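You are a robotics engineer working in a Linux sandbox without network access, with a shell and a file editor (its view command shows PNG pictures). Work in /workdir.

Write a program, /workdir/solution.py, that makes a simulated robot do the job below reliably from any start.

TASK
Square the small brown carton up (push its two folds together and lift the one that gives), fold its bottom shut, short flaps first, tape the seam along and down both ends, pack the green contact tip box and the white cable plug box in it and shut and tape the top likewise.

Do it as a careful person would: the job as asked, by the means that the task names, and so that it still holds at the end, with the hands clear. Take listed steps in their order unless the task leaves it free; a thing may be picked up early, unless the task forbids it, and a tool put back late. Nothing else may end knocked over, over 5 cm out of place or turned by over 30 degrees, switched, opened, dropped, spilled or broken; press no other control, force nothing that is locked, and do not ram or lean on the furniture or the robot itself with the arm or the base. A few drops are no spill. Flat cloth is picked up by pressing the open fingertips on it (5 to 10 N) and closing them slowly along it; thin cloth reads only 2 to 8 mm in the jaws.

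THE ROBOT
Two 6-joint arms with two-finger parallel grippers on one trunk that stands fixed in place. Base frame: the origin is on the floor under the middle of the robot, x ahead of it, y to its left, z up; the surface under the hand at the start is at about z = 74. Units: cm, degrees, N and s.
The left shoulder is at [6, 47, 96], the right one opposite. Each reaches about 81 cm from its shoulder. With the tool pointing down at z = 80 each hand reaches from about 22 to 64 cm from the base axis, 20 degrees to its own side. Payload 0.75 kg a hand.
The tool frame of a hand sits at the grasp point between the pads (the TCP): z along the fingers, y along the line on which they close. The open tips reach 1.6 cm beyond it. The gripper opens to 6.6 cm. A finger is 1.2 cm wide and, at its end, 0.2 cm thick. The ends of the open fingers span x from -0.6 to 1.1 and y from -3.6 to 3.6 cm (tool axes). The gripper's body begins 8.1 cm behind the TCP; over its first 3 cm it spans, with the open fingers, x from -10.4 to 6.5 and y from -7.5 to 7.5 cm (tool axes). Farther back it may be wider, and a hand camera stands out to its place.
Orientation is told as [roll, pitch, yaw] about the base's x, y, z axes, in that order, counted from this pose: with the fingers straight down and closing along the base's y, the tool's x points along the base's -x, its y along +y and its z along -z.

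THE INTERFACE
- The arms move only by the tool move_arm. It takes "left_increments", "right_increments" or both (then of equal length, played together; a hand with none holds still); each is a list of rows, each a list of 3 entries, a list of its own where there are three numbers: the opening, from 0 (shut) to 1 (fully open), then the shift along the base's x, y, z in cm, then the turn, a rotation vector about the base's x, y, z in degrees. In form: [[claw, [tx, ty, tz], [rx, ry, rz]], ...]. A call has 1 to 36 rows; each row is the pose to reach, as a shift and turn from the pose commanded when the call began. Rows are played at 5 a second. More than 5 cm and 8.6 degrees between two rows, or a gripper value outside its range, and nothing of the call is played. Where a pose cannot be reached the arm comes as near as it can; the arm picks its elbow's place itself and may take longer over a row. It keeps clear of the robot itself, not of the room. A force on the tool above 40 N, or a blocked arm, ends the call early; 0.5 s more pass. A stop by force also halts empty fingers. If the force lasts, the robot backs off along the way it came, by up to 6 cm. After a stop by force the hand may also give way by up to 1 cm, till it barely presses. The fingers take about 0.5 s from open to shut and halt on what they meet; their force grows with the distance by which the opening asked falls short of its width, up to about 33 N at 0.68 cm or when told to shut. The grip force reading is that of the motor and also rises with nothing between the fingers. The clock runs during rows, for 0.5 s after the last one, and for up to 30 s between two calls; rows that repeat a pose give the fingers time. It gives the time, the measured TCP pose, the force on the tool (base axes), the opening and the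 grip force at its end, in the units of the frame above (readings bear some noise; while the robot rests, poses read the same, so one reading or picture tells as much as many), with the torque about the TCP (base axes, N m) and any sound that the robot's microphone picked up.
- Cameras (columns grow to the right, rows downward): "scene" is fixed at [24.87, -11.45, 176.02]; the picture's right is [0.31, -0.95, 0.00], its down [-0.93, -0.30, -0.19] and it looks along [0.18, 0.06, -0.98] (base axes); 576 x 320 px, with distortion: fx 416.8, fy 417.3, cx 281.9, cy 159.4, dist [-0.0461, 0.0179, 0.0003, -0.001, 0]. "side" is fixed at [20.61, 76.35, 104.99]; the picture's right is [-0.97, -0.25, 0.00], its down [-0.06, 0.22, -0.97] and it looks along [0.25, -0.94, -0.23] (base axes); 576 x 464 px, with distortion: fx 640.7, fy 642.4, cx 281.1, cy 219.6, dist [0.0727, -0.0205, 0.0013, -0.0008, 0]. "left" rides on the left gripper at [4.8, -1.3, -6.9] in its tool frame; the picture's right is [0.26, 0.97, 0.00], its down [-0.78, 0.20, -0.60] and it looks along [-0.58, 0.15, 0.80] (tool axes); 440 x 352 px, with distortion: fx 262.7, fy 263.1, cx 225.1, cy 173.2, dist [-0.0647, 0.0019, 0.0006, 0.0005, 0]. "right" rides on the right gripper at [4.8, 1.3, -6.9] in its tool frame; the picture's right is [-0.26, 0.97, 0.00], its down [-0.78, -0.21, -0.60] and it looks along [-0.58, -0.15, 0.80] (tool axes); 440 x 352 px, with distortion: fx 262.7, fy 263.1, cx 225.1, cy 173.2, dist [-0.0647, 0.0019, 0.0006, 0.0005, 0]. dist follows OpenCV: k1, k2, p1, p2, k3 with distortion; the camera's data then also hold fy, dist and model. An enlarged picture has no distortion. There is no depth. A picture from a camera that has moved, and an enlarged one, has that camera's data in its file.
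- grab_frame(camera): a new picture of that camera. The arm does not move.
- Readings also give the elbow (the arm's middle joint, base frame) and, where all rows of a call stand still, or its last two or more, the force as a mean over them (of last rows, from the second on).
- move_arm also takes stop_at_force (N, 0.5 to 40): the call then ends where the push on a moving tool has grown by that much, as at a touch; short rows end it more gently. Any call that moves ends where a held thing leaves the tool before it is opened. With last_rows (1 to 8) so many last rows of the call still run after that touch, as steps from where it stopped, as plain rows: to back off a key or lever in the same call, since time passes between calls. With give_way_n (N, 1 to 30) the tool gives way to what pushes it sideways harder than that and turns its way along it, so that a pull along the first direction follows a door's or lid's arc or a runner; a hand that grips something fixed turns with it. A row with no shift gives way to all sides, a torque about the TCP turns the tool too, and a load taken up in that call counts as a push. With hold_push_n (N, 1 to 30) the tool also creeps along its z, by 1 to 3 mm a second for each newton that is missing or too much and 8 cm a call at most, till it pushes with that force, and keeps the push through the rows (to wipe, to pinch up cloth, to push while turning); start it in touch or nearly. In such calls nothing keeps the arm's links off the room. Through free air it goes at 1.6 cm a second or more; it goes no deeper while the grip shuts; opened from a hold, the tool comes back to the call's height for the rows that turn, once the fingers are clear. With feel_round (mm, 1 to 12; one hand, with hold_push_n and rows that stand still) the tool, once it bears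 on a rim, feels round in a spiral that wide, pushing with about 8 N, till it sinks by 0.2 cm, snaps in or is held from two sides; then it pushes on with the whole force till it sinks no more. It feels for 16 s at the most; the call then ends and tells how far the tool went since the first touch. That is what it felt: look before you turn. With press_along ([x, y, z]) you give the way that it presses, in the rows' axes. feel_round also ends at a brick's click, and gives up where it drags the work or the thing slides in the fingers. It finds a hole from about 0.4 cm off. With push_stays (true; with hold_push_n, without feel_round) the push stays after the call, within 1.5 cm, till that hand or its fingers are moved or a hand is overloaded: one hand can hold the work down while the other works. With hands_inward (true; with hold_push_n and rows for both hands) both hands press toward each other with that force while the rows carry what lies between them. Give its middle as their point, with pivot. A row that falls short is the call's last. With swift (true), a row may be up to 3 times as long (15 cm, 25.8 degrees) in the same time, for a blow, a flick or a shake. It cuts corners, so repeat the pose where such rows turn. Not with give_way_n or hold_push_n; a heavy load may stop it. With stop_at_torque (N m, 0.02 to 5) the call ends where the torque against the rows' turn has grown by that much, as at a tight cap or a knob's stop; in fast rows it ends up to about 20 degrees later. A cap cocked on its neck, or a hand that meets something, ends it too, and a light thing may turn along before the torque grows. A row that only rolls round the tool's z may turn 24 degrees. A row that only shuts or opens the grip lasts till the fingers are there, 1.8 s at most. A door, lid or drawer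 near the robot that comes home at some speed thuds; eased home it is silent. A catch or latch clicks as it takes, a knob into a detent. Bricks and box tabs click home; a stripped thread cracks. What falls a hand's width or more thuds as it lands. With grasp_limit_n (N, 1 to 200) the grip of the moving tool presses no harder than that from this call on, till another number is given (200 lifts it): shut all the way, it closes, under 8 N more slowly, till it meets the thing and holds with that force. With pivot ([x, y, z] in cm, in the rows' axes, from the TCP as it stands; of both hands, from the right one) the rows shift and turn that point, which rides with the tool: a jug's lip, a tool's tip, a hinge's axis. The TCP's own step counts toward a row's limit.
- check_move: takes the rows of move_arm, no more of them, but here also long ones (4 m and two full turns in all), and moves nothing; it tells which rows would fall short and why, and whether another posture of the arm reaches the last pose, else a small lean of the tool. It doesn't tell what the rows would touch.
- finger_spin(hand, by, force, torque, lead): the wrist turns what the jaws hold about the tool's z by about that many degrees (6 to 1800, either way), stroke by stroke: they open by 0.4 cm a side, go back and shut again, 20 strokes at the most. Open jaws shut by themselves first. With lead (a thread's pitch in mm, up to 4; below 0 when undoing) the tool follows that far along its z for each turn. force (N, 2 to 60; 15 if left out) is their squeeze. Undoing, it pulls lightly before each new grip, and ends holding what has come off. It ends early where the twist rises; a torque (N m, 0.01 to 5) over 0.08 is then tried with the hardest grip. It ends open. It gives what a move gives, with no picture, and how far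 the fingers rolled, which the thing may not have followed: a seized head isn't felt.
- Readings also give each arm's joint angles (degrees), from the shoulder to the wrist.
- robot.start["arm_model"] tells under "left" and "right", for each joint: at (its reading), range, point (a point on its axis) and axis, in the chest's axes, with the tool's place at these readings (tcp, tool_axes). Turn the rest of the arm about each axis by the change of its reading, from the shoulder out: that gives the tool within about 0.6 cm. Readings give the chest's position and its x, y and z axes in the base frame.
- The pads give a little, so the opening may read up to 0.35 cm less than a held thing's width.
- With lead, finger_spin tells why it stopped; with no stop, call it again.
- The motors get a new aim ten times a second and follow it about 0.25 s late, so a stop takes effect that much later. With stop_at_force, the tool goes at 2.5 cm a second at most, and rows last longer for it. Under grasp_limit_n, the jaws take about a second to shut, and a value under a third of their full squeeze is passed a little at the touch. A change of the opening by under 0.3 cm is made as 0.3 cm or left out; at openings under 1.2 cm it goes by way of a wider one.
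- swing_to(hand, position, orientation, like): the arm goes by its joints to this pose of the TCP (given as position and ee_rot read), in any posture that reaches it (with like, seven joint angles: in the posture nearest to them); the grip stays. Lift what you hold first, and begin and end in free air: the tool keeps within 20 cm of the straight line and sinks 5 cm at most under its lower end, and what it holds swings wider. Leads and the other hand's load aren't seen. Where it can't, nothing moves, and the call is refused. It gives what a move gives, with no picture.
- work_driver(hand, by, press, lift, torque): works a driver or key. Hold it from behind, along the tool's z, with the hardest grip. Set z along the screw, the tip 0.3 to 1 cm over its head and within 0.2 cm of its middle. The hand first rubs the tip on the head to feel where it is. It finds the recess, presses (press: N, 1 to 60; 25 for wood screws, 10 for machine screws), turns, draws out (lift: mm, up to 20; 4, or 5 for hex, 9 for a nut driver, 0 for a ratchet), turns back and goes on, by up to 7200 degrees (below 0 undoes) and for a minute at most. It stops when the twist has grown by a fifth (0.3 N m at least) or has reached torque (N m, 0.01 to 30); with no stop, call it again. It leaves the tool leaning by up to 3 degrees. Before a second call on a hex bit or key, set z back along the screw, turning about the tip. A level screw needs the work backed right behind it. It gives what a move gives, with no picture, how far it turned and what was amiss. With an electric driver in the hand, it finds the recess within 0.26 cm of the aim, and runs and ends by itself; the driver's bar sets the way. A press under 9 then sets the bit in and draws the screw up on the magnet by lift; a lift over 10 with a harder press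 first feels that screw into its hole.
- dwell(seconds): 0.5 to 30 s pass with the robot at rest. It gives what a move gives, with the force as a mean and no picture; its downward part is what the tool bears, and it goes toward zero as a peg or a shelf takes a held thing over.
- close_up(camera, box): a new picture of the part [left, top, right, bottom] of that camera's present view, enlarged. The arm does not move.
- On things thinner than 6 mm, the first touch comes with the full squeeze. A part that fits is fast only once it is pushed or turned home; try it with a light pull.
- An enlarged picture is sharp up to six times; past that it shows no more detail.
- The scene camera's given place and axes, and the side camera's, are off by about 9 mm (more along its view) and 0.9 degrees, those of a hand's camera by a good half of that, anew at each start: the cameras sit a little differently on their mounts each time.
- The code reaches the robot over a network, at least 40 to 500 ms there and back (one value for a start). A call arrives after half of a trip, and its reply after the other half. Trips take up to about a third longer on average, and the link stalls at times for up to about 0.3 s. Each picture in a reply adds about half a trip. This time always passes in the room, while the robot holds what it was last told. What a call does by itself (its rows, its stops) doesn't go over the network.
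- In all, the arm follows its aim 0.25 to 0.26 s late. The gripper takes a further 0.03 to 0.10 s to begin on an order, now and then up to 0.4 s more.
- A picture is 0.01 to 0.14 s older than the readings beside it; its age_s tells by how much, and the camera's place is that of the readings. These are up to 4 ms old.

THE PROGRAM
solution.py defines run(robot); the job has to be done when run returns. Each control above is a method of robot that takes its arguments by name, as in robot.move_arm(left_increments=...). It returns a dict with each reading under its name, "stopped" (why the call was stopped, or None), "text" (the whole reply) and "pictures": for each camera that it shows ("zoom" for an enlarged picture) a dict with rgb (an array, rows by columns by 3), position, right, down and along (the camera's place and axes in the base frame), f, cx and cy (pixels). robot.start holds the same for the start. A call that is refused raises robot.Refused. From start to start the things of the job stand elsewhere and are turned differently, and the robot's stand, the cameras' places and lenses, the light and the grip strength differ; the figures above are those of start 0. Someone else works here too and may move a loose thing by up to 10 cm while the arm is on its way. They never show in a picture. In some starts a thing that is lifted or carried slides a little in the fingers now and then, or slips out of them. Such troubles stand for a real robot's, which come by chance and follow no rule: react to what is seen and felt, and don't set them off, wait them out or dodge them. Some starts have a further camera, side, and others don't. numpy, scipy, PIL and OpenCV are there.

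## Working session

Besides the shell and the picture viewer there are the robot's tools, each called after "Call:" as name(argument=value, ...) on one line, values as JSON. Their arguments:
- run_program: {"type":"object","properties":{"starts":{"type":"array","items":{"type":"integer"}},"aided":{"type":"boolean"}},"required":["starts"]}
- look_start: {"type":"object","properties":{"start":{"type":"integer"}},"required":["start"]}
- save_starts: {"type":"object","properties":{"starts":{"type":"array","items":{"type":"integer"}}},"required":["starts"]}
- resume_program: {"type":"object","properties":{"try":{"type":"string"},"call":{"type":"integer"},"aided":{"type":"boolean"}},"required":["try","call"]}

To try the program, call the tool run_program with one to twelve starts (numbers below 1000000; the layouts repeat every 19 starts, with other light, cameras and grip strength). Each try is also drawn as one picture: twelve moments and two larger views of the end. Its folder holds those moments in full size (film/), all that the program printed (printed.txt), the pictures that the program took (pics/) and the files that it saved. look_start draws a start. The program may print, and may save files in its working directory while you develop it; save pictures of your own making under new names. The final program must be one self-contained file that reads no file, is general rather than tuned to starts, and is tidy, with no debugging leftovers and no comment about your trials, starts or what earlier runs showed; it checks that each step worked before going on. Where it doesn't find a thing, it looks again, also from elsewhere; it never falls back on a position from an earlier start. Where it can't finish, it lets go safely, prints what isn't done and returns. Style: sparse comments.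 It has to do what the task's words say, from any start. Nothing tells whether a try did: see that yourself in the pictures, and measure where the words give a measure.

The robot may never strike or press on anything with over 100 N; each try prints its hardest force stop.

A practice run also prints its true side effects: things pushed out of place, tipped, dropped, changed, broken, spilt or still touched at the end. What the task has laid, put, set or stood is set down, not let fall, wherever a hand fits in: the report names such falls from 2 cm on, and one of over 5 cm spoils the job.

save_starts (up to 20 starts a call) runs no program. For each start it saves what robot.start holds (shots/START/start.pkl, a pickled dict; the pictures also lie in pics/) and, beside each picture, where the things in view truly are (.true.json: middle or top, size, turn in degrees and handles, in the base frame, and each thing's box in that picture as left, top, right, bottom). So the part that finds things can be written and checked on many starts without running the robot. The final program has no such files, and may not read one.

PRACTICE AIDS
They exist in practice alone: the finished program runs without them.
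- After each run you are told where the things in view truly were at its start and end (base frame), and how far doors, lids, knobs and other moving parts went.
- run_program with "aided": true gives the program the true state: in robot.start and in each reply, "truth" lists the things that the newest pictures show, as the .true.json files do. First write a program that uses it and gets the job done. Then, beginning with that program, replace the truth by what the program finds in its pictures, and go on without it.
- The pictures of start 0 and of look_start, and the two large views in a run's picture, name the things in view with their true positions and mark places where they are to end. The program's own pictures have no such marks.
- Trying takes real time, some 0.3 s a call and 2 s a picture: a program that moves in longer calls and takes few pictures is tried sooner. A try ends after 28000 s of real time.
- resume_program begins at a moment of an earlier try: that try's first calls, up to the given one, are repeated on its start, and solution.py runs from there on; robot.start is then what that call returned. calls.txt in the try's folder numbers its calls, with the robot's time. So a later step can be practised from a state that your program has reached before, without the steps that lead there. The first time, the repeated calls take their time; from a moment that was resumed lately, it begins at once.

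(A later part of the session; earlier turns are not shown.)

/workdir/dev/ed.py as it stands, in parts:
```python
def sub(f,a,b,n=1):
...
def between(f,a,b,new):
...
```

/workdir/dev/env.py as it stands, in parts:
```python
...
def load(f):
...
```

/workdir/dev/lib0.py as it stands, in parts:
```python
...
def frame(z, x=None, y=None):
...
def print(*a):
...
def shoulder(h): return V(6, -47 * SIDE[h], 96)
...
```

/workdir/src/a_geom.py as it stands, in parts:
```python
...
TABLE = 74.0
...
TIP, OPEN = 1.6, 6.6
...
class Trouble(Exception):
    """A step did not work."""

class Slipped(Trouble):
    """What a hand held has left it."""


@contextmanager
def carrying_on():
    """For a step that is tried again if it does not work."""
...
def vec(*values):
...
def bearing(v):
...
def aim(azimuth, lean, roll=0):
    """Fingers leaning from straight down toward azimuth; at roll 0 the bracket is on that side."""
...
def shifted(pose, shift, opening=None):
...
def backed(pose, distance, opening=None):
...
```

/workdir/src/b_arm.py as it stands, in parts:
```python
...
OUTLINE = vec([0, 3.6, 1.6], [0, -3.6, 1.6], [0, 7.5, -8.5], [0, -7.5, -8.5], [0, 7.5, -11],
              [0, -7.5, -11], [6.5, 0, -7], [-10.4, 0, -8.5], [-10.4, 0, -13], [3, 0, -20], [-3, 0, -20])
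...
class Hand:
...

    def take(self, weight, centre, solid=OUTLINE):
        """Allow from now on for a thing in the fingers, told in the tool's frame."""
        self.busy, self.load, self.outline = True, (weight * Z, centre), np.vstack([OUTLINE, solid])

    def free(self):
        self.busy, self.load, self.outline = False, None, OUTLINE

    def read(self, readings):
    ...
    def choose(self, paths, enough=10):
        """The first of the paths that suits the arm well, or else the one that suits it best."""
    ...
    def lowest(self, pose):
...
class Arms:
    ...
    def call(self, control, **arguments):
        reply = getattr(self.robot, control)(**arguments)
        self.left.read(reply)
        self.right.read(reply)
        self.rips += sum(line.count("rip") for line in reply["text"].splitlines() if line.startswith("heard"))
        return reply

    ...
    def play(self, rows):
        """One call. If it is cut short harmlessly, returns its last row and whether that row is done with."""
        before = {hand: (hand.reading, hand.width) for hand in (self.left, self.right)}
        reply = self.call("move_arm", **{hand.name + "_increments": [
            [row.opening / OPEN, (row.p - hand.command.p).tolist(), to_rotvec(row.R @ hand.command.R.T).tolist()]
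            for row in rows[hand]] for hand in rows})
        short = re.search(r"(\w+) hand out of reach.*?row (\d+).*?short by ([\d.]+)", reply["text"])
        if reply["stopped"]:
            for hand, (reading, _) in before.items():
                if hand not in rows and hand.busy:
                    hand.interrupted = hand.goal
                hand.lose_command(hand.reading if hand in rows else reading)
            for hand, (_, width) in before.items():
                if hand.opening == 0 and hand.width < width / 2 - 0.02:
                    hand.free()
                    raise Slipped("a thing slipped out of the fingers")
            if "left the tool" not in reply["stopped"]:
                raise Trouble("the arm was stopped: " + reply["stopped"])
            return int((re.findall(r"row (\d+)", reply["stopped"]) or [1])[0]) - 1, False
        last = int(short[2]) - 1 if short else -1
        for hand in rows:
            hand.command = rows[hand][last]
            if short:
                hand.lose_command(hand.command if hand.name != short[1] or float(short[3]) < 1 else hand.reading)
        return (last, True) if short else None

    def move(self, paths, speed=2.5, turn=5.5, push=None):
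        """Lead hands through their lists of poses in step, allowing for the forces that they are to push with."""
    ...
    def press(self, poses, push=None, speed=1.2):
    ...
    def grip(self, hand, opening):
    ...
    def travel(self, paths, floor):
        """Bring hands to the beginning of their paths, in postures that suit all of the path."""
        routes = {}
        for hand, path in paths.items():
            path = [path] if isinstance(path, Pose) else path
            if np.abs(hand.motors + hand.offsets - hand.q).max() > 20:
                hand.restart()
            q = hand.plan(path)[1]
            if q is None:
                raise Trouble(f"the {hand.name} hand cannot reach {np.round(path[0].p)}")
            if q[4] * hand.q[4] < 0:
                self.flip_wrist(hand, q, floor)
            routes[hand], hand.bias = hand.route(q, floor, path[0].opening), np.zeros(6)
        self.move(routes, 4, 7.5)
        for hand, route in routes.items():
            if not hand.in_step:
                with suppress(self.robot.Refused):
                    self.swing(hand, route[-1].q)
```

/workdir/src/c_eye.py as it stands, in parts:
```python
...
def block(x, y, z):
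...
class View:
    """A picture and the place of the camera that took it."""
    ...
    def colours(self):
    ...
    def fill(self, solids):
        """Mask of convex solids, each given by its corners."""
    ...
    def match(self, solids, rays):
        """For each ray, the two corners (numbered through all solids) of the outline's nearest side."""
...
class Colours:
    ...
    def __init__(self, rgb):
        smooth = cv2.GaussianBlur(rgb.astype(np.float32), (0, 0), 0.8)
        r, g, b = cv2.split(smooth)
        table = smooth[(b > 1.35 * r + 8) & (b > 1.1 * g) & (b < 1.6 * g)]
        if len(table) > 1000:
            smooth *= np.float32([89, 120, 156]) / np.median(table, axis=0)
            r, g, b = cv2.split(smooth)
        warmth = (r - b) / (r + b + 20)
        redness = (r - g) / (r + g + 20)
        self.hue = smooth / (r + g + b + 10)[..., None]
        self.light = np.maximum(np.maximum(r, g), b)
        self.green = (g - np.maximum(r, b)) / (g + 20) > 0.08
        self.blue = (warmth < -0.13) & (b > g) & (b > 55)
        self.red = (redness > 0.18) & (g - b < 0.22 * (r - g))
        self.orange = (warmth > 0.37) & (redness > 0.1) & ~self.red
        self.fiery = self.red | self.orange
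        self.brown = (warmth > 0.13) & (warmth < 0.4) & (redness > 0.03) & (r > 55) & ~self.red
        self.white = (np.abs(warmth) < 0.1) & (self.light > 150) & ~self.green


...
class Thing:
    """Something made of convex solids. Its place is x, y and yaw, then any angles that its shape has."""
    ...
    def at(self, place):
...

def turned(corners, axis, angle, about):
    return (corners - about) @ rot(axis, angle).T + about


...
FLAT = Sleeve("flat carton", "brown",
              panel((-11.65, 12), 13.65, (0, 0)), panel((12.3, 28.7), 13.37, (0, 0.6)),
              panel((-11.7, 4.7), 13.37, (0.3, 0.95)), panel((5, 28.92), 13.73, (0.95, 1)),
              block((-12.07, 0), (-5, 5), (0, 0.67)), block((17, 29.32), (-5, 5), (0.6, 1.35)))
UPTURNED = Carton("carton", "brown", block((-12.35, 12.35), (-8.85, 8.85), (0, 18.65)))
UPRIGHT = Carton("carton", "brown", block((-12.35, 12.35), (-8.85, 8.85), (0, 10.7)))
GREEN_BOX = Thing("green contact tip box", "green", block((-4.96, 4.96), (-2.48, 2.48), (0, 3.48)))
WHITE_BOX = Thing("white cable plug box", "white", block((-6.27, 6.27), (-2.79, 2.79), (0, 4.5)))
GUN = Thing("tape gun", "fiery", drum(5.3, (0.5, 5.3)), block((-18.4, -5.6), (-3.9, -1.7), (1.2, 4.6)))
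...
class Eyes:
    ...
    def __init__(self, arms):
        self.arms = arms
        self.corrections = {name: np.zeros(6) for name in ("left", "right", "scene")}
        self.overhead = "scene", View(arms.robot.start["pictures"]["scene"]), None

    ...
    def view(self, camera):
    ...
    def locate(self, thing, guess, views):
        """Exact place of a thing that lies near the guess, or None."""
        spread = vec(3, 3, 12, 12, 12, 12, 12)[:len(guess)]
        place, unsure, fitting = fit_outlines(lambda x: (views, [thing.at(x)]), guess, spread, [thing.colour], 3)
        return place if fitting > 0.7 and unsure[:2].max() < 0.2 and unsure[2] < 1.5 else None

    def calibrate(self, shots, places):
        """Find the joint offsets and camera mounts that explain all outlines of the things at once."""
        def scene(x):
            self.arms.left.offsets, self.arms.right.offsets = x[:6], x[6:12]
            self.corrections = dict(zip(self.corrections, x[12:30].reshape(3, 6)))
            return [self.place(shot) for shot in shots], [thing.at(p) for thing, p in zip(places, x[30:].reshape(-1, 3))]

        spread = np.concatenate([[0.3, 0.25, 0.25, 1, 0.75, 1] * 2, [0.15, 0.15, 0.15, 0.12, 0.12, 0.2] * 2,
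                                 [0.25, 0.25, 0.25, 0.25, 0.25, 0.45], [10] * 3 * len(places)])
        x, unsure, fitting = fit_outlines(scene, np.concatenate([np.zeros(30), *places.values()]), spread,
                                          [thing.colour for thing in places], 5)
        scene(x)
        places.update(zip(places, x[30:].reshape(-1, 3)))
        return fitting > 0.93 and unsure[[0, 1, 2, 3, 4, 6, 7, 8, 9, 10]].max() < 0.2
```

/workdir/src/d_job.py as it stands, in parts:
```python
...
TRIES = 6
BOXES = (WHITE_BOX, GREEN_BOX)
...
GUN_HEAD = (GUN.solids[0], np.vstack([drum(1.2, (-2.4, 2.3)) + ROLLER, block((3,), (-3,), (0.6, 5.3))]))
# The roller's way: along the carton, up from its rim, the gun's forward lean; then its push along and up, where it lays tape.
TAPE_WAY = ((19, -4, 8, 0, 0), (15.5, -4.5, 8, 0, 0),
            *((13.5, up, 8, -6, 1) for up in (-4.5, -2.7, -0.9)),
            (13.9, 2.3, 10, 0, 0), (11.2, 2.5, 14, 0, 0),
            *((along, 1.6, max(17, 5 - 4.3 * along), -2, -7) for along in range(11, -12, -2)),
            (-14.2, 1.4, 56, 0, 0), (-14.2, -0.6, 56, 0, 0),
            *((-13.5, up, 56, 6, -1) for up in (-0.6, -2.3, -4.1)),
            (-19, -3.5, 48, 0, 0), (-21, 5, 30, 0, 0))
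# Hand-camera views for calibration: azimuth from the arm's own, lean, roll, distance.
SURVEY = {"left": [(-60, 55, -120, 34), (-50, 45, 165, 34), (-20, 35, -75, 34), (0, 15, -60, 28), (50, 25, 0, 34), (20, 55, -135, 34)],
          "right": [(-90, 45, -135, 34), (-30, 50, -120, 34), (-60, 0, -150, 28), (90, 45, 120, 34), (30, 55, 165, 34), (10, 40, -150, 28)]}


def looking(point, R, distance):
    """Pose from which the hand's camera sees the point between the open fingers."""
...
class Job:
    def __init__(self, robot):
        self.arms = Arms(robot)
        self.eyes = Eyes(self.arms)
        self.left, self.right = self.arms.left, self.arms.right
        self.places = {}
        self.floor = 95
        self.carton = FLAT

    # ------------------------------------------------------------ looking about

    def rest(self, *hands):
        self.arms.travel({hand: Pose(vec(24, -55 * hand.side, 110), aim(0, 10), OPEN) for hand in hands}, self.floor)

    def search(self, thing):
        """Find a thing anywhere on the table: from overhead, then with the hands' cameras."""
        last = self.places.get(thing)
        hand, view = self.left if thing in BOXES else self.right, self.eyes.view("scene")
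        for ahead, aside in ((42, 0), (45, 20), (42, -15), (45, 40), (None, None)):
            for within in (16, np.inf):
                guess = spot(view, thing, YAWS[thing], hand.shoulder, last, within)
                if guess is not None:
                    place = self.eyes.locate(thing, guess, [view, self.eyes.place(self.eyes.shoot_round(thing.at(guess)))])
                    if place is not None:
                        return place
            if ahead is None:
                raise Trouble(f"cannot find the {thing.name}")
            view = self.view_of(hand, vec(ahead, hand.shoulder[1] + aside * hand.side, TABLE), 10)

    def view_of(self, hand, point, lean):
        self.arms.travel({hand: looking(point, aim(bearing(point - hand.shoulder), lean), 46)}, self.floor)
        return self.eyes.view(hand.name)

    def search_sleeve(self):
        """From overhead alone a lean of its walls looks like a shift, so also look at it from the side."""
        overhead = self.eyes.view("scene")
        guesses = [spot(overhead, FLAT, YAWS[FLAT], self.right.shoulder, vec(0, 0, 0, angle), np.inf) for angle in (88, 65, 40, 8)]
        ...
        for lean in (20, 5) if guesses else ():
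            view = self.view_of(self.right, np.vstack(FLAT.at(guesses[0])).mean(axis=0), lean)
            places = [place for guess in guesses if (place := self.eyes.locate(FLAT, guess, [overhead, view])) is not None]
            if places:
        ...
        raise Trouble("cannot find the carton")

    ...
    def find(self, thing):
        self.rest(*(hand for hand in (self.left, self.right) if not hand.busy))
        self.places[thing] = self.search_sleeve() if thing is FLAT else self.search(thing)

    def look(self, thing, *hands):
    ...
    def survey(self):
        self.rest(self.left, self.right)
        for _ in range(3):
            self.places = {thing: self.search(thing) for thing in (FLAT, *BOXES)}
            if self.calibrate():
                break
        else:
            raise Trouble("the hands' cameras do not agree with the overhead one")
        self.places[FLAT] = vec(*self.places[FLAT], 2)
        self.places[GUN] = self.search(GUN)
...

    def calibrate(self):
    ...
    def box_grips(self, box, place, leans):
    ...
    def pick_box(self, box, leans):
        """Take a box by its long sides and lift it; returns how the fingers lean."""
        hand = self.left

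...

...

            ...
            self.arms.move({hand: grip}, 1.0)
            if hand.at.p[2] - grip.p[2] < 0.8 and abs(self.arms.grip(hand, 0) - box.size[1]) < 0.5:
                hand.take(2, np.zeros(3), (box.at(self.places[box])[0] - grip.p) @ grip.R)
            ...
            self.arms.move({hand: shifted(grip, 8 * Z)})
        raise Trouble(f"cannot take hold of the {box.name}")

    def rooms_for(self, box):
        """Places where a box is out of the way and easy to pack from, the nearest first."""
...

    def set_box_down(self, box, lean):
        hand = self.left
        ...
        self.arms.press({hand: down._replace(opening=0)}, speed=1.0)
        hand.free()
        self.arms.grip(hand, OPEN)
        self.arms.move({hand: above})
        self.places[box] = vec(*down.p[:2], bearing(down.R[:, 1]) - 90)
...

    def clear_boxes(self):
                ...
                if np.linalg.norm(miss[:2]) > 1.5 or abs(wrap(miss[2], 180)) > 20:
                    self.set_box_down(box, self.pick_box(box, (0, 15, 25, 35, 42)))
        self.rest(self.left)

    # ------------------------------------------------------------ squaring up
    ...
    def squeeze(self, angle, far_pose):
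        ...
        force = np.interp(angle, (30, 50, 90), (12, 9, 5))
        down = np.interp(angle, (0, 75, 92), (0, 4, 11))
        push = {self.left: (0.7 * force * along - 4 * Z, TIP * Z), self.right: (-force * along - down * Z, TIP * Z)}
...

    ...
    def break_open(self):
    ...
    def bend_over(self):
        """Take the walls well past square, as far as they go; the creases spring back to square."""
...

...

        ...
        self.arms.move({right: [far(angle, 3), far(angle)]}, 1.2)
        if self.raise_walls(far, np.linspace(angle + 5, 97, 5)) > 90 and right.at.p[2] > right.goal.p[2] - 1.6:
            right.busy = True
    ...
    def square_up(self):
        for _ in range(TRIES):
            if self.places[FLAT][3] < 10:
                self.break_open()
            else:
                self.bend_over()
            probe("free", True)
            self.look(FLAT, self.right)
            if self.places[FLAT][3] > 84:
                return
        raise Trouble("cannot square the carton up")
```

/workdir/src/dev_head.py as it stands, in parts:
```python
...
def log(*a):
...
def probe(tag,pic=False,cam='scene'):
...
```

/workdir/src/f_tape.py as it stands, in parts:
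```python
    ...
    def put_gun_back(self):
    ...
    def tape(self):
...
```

```bash
cd /workdir; cat > /tmp/t2.py <<'E'
exec(open('/workdir/dev/env.py').read())
for r in sorted(glob.glob('/workdir/runs/09[25]_start*')):
    L=open(r+'/log.txt').read().splitlines(); out=[]
    for i,l in enumerate(L):
        m=re.match(r'MARK (stand_up|turn_upright|pack|tape|tapeT) ',l)
        if not m: continue
        s=[x for x in L[:i] if re.match(r'  see \d+ carto',x) and 'None' not in x][-1]; n=s.split()[1]
        place=vec(*map(float,re.search(r'\[(.*?)\]',s)[1].split()))
        d=pickle.load(open(f'{r}/loc_{n}.pkl','rb')); v=View.__new__(View); v.__dict__.update(d[3][-1])
        c=Thing('','',block((-11,11),(-7.5,7.5),(19 if m[1]!='stand_up' else 27,))).at(place[:3]) if m[1]!='tapeT' else Thing('','',block((-11,11),(-7.5,7.5),(10.5,))).at(place[:3])
        k=v.fill(c); li=v.colours.light[k]
        out.append(f"{m[1][:7]} {np.percentile(li,[10,25,50,90]).round()} b{v.colours.blue[k].mean():.2f}")
    print(r[-11:],' | '.join(out))
E
python3 /tmp/t2.py
```

```text
/092_start1 stand_u [ 49.  62.  82. 162.] b0.35
092_start13 stand_u [ 54.  72.  93. 116.] b0.67
/092_start3 
/092_start4 stand_u [ 54.  68.  88. 190.] b0.31
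/092_start7 stand_u [ 55.  76. 100. 131.] b0.30
/095_start1 stand_u [ 50.  62.  83. 160.] b0.34 | tape [216. 220. 224. 232.] b0.00 | turn_up [ 80. 101. 124. 178.] b0.00 | pack [ 59.  75.  99. 172.] b0.00 | tapeT [213. 219. 224. 229.] b0.00
095_start11 stand_u [210. 216. 219. 225.] b0.01
095_start13 
/095_start2 
/095_start3 stand_u [ 53.  72.  96. 148.] b0.25
/095_start4 stand_u [ 52.  68.  89. 201.] b0.28
/095_start5 
/095_start7 stand_u [ 56.  76. 101. 131.] b0.29 | tape [227. 230. 234. 246.] b0.00 | turn_up [ 79. 100. 122. 141.] b0.00 | pack [ 56.  83. 107. 173.] b0.00
```

```bash
cd /workdir; cp -r src /tmp/src_095; cat dev/ed.py dev/order.py; python3 - <<'E'
exec(open('dev/ed.py').read())
# arms
sub('b_','''    def take(self, weight, centre, solid=OUTLINE):
        """Allow from now on for a thing in the fingers, told in the tool's frame."""
        self.busy, self.load, self.outline = True, (weight * Z, centre), np.vstack([OUTLINE, solid])

    def free(self):
        self.busy, self.load, self.outline = False, None, OUTLINE
''','''    def take(self, thing, weight, centre, solid=OUTLINE):
        """Allow from now on for a thing in the fingers, told in the tool's frame."""
        self.busy, self.holds, self.load, self.outline = True, thing, (weight * Z, centre), np.vstack([OUTLINE, solid])

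    def free(self):
        self.busy, self.holds, self.load, self.outline = False, None, None, OUTLINE
''')
sub('b_','''        reply = getattr(self.robot, control)(**arguments)
        self.left.read(reply)''','''        try:
            reply = getattr(self.robot, control)(**arguments)
        except self.robot.Refused as refusal:
            raise Trouble(f"the robot refused a move ({refusal})") from None
        self.left.read(reply)''')
sub('b_','with suppress(self.robot.Refused):','with suppress(Trouble):')
sub('b_','''                    raise Slipped("a thing slipped out of the fingers")''','''                    raise Trouble("a thing slipped out of the fingers")''')
sub('a_','''class Slipped(Trouble):
    """What a hand held has left it."""


''','')
# eyes
sub('c_','''        warmth = (r - b) / (r + b + 20)
''','''        self.warmth = warmth = (r - b) / (r + b + 20)
''')
sub('c_','''def turned(corners''','''class Box(Thing):
    def __init__(self, name, colour, length, width, height):
        super().__init__(name, colour, block((-length / 2, length / 2), (-width / 2, width / 2), (0, height)))

    def roll_over(self):
        self.__init__(self.name, self.colour, *self.size[[0, 2, 1]])


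def turned(corners''')
sub('c_','(0, 10.7)))','(0, 10.25)))')
sub('c_','''GREEN_BOX = Thing("green contact tip box", "green", block((-4.96, 4.96), (-2.48, 2.48), (0, 3.48)))
WHITE_BOX = Thing("white cable plug box", "white", block((-6.27, 6.27), (-2.79, 2.79), (0, 4.5)))''','''GREEN_BOX = Box("green contact tip box", "green", 9.92, 4.96, 3.48)
WHITE_BOX = Box("white cable plug box", "white", 12.54, 5.58, 4.5)''')
sub('c_','''        self.overhead = "scene",''','''        self.calibrated = False
        self.overhead = "scene",''')
sub('c_','''        return place if fitting > 0.7 and unsure[:2].max() < 0.2 and unsure[2] < 1.5 else None''','''        good = fitting > (0.7 if self.calibrated else 0.35) and unsure[:2].max() < 0.2 and unsure[2] < 1.5
        return place if good else None''')
sub('c_','''        return fitting > 0.93 and unsure[[0, 1, 2, 3, 4, 6, 7, 8, 9, 10]].max() < 0.2
''','''        self.calibrated = fitting > 0.93 and unsure[[0, 1, 2, 3, 4, 6, 7, 8, 9, 10]].max() < 0.2
        return self.calibrated
''')
# job
between('d_','# The roller\'s way:','# Hand-camera views','''# The roller's way: along the carton, up from its rim, the gun's forward lean; then its push along and up, where it lays tape.
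# On top the gun stands upright, for a push beside its handle would twist it in the fingers.
TAPE_WAY = ((19, -4, 3, 0, 0), (15.5, -5, 3, 0, 0),
            *((13.5, up, 3, -6, 1) for up in (-5, -3.1, -1.3)),
            (14, 2.3, 3, 0, 0), (11.2, 2.5, 3, 0, 0),
            *((along, 1.5, 3, -2, -7) for along in np.linspace(10.8, -10.6, 12)),
            (-12.5, 2.8, 25, 0, 0), (-14.4, 1.8, 56, 0, 0), (-14.3, -0.2, 56, 0, 0),
            *((-13.5, up, 56, 6, 0) for up in (-0.3, -2.4, -4.4)),
            (-18.5, -4, 45, 0, 0), (-19, 5, 15, 0, 0))
FACES = {step[3:] for step in TAPE_WAY if any(step[3:])}
# How far the upper end of the carton has been shut.
SLACK, BRACED, LEFT_IN, FAR_IN, NEAR_IN, TAPED = range(6)
''')
sub('d_','''        self.floor = 95
        self.carton = FLAT
''','''        self.floor = 95
        self.carton, self.folded = FLAT, SLACK
        self.gun_home = None

    def attempt(self, step):
        for _ in range(TRIES - 1):
            with carrying_on():
                return step()
            self.let_go()
        step()

    def let_go(self):
        """Put down what the hands carry, and take them off the work."""
        with suppress(Trouble):
            if self.left.holds in BOXES:
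                self.set_box_down()
            if self.right.holds is GUN:
                self.put_gun_back()
        for hand in (self.right, self.left):
            hand.free()
            hand.interrupted = None
            with suppress(Trouble):
                opened = hand.at._replace(opening=max(hand.width, 3))
                self.arms.move({hand: [opened] * 3 + [backed(opened, 7)]}, 1.5)
        for hand in (self.right, self.left):
            with suppress(Trouble):
                self.rest(hand)
''')
sub('d_','''            view = self.view_of(hand, vec(ahead, hand.shoulder[1] + aside * hand.side, TABLE), 10)

    def view_of(self, hand, point, lean):
        self.arms.travel({hand: looking(point, aim(bearing(point - hand.shoulder), lean), 46)}, self.floor)
        return self.eyes.view(hand.name)
''','''            view = self.view_of(hand, vec(ahead, hand.shoulder[1] + aside * hand.side, TABLE), [10])

    def view_of(self, hand, point, leans, distance=46, azimuths=None):
        path = hand.choose([looking(point, aim(azimuth, lean), distance)]
                           for lean in leans for azimuth in azimuths or [bearing(point - hand.shoulder)])
        self.arms.travel({hand: path}, self.floor)
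        return self.eyes.view(hand.name)
''')
sub('d_',"mean(axis=0), lean)\n","mean(axis=0), [lean, lean + 12])\n")
sub('d_','''        self.places[thing] = self.search_sleeve() if thing is FLAT else self.search(thing)
''','''        if thing in BOXES:
            with suppress(Trouble):
                self.places[thing] = self.search(thing)
                return
            thing.roll_over()
        self.places[thing] = self.search_sleeve() if thing is FLAT else self.search(thing)
''')
sub('d_','''        for _ in range(3):
            self.places = {thing: self.search(thing) for thing in (FLAT, *BOXES)}
            if self.calibrate():
                break
        else:
            raise Trouble("the hands' cameras do not agree with the overhead one")
''','''        self.places = {}
        self.places = {thing: self.search(thing) for thing in (FLAT, *BOXES)}
        if not self.calibrate():
            raise Trouble("the hands' cameras do not agree with the overhead one")
''')
sub('d_','"""Take a box by its long sides and lift it; returns how the fingers lean."""','"""Take a box by its long sides and lift it."""')
between('d_','            if hand.at.p[2] - grip.p[2] < 0.8 and','        raise Trouble(f"cannot take hold of the {box.name}")','''            width = self.arms.grip(hand, 0) if hand.at.p[2] - grip.p[2] < 1.3 else 0
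            probe(f"gripped {width}")
            if abs(width - box.size[1]) < 0.5:
                hand.take(box, 2, np.zeros(3), (box.at(self.places[box])[0] - hand.at.p) @ grip.R)
                self.box_lean = np.degrees(np.arccos(min(-grip.R[2, 2], 1)))
                self.arms.move({hand: shifted(grip, 8 * Z)})
                return
            if abs(width - box.size[2]) < 0.4:
                box.roll_over()
            self.arms.grip(hand, OPEN)
            self.arms.move({hand: shifted(grip, 8 * Z)})
''')
between('d_','    def set_box_down(','        hand.free()\n        self.arms.grip(hand, OPEN)\n        self.arms.move({hand: above})','''    def set_box_down(self):
        hand, box = self.left, self.left.holds
        above, down = hand.choose([shifted(grip, (TABLE + up - hand.lowest(grip)) * Z) for up in (6, -0.2)]
                                  for room in self.rooms_for(box) for grip in self.box_grips(box, room, [self.box_lean]))
        self.arms.travel({hand: [above, down]}, 82 if self.carton is FLAT else self.floor)
        self.arms.press({hand: down._replace(opening=0)}, speed=1.0)
''')
sub('d_','''                    self.set_box_down(box, self.pick_box(box, (0, 15, 25, 35, 42)))
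''','''                    self.pick_box(box, (0, 15, 25, 35, 42))
                    self.set_box_down()
''')
sub('d_','down = np.interp(angle, (0, 75, 92), (0, 4, 11))','down = np.interp(angle, (0, 90), (0, 5))')
sub('d_','np.linspace(angle + 5, 97, 5))','[step for step in (22, 40, 57, 70, 80, 89) if step > angle + 2] + [97])')
sub('d_','''        for _ in range(TRIES):
            if self.places[FLAT][3] < 10:
                self.break_open()
            else:
                self.bend_over()
            probe("free", True)
            self.look(FLAT, self.right)
            if self.places[FLAT][3] > 84:
                return
        raise''','''        for _ in range(TRIES):
            self.look(FLAT, self.right)
            if self.places[FLAT][3] > 84:
                return
            if self.places[FLAT][3] < 10:
                self.break_open()
            else:
                self.bend_over()
            probe("free", True)
        raise''')
E
grep -n "def square_up" -A14 src/d_job.py
```

```text
def sub(f,a,b,n=1):
    f=f if '/' in f else [x for x in __import__('glob').glob('/workdir/src/*.py') if x.split('/')[-1].startswith(f)][0]
    s=open(f).read(); assert s.count(a)>=1,(f,a); open(f,'w').write(s.replace(a,b) if n==0 else s.replace(a,b,n))
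def between(f,a,b,new):
    f=[x for x in __import__('glob').glob('/workdir/src/*.py') if x.split('/')[-1].startswith(f)][0]
    s=open(f).read(); i=s.index(a); j=s.index(b,i) if b else len(s); open(f,'w').write(s[:i]+new+s[j:])
CL="crease_left_flap crease_flaps fold_long_flaps tape".split()
ALL="survey clear_boxes square_up stand_up brace".split()+CL+["turn_upright","pack"]+CL
NAMES=ALL[:-len(CL)]+[c+'T' for c in CL]
437:    def square_up(self):
438-        for _ in range(TRIES):
439-            self.look(FLAT, self.right)
440-            if self.places[FLAT][3] > 84:
441-                return
442-            if self.places[FLAT][3] < 10:
443-                self.break_open()
444-            else:
445-                self.bend_over()
446-            probe("free", True)
447-        raise Trouble("cannot square the carton up")
```

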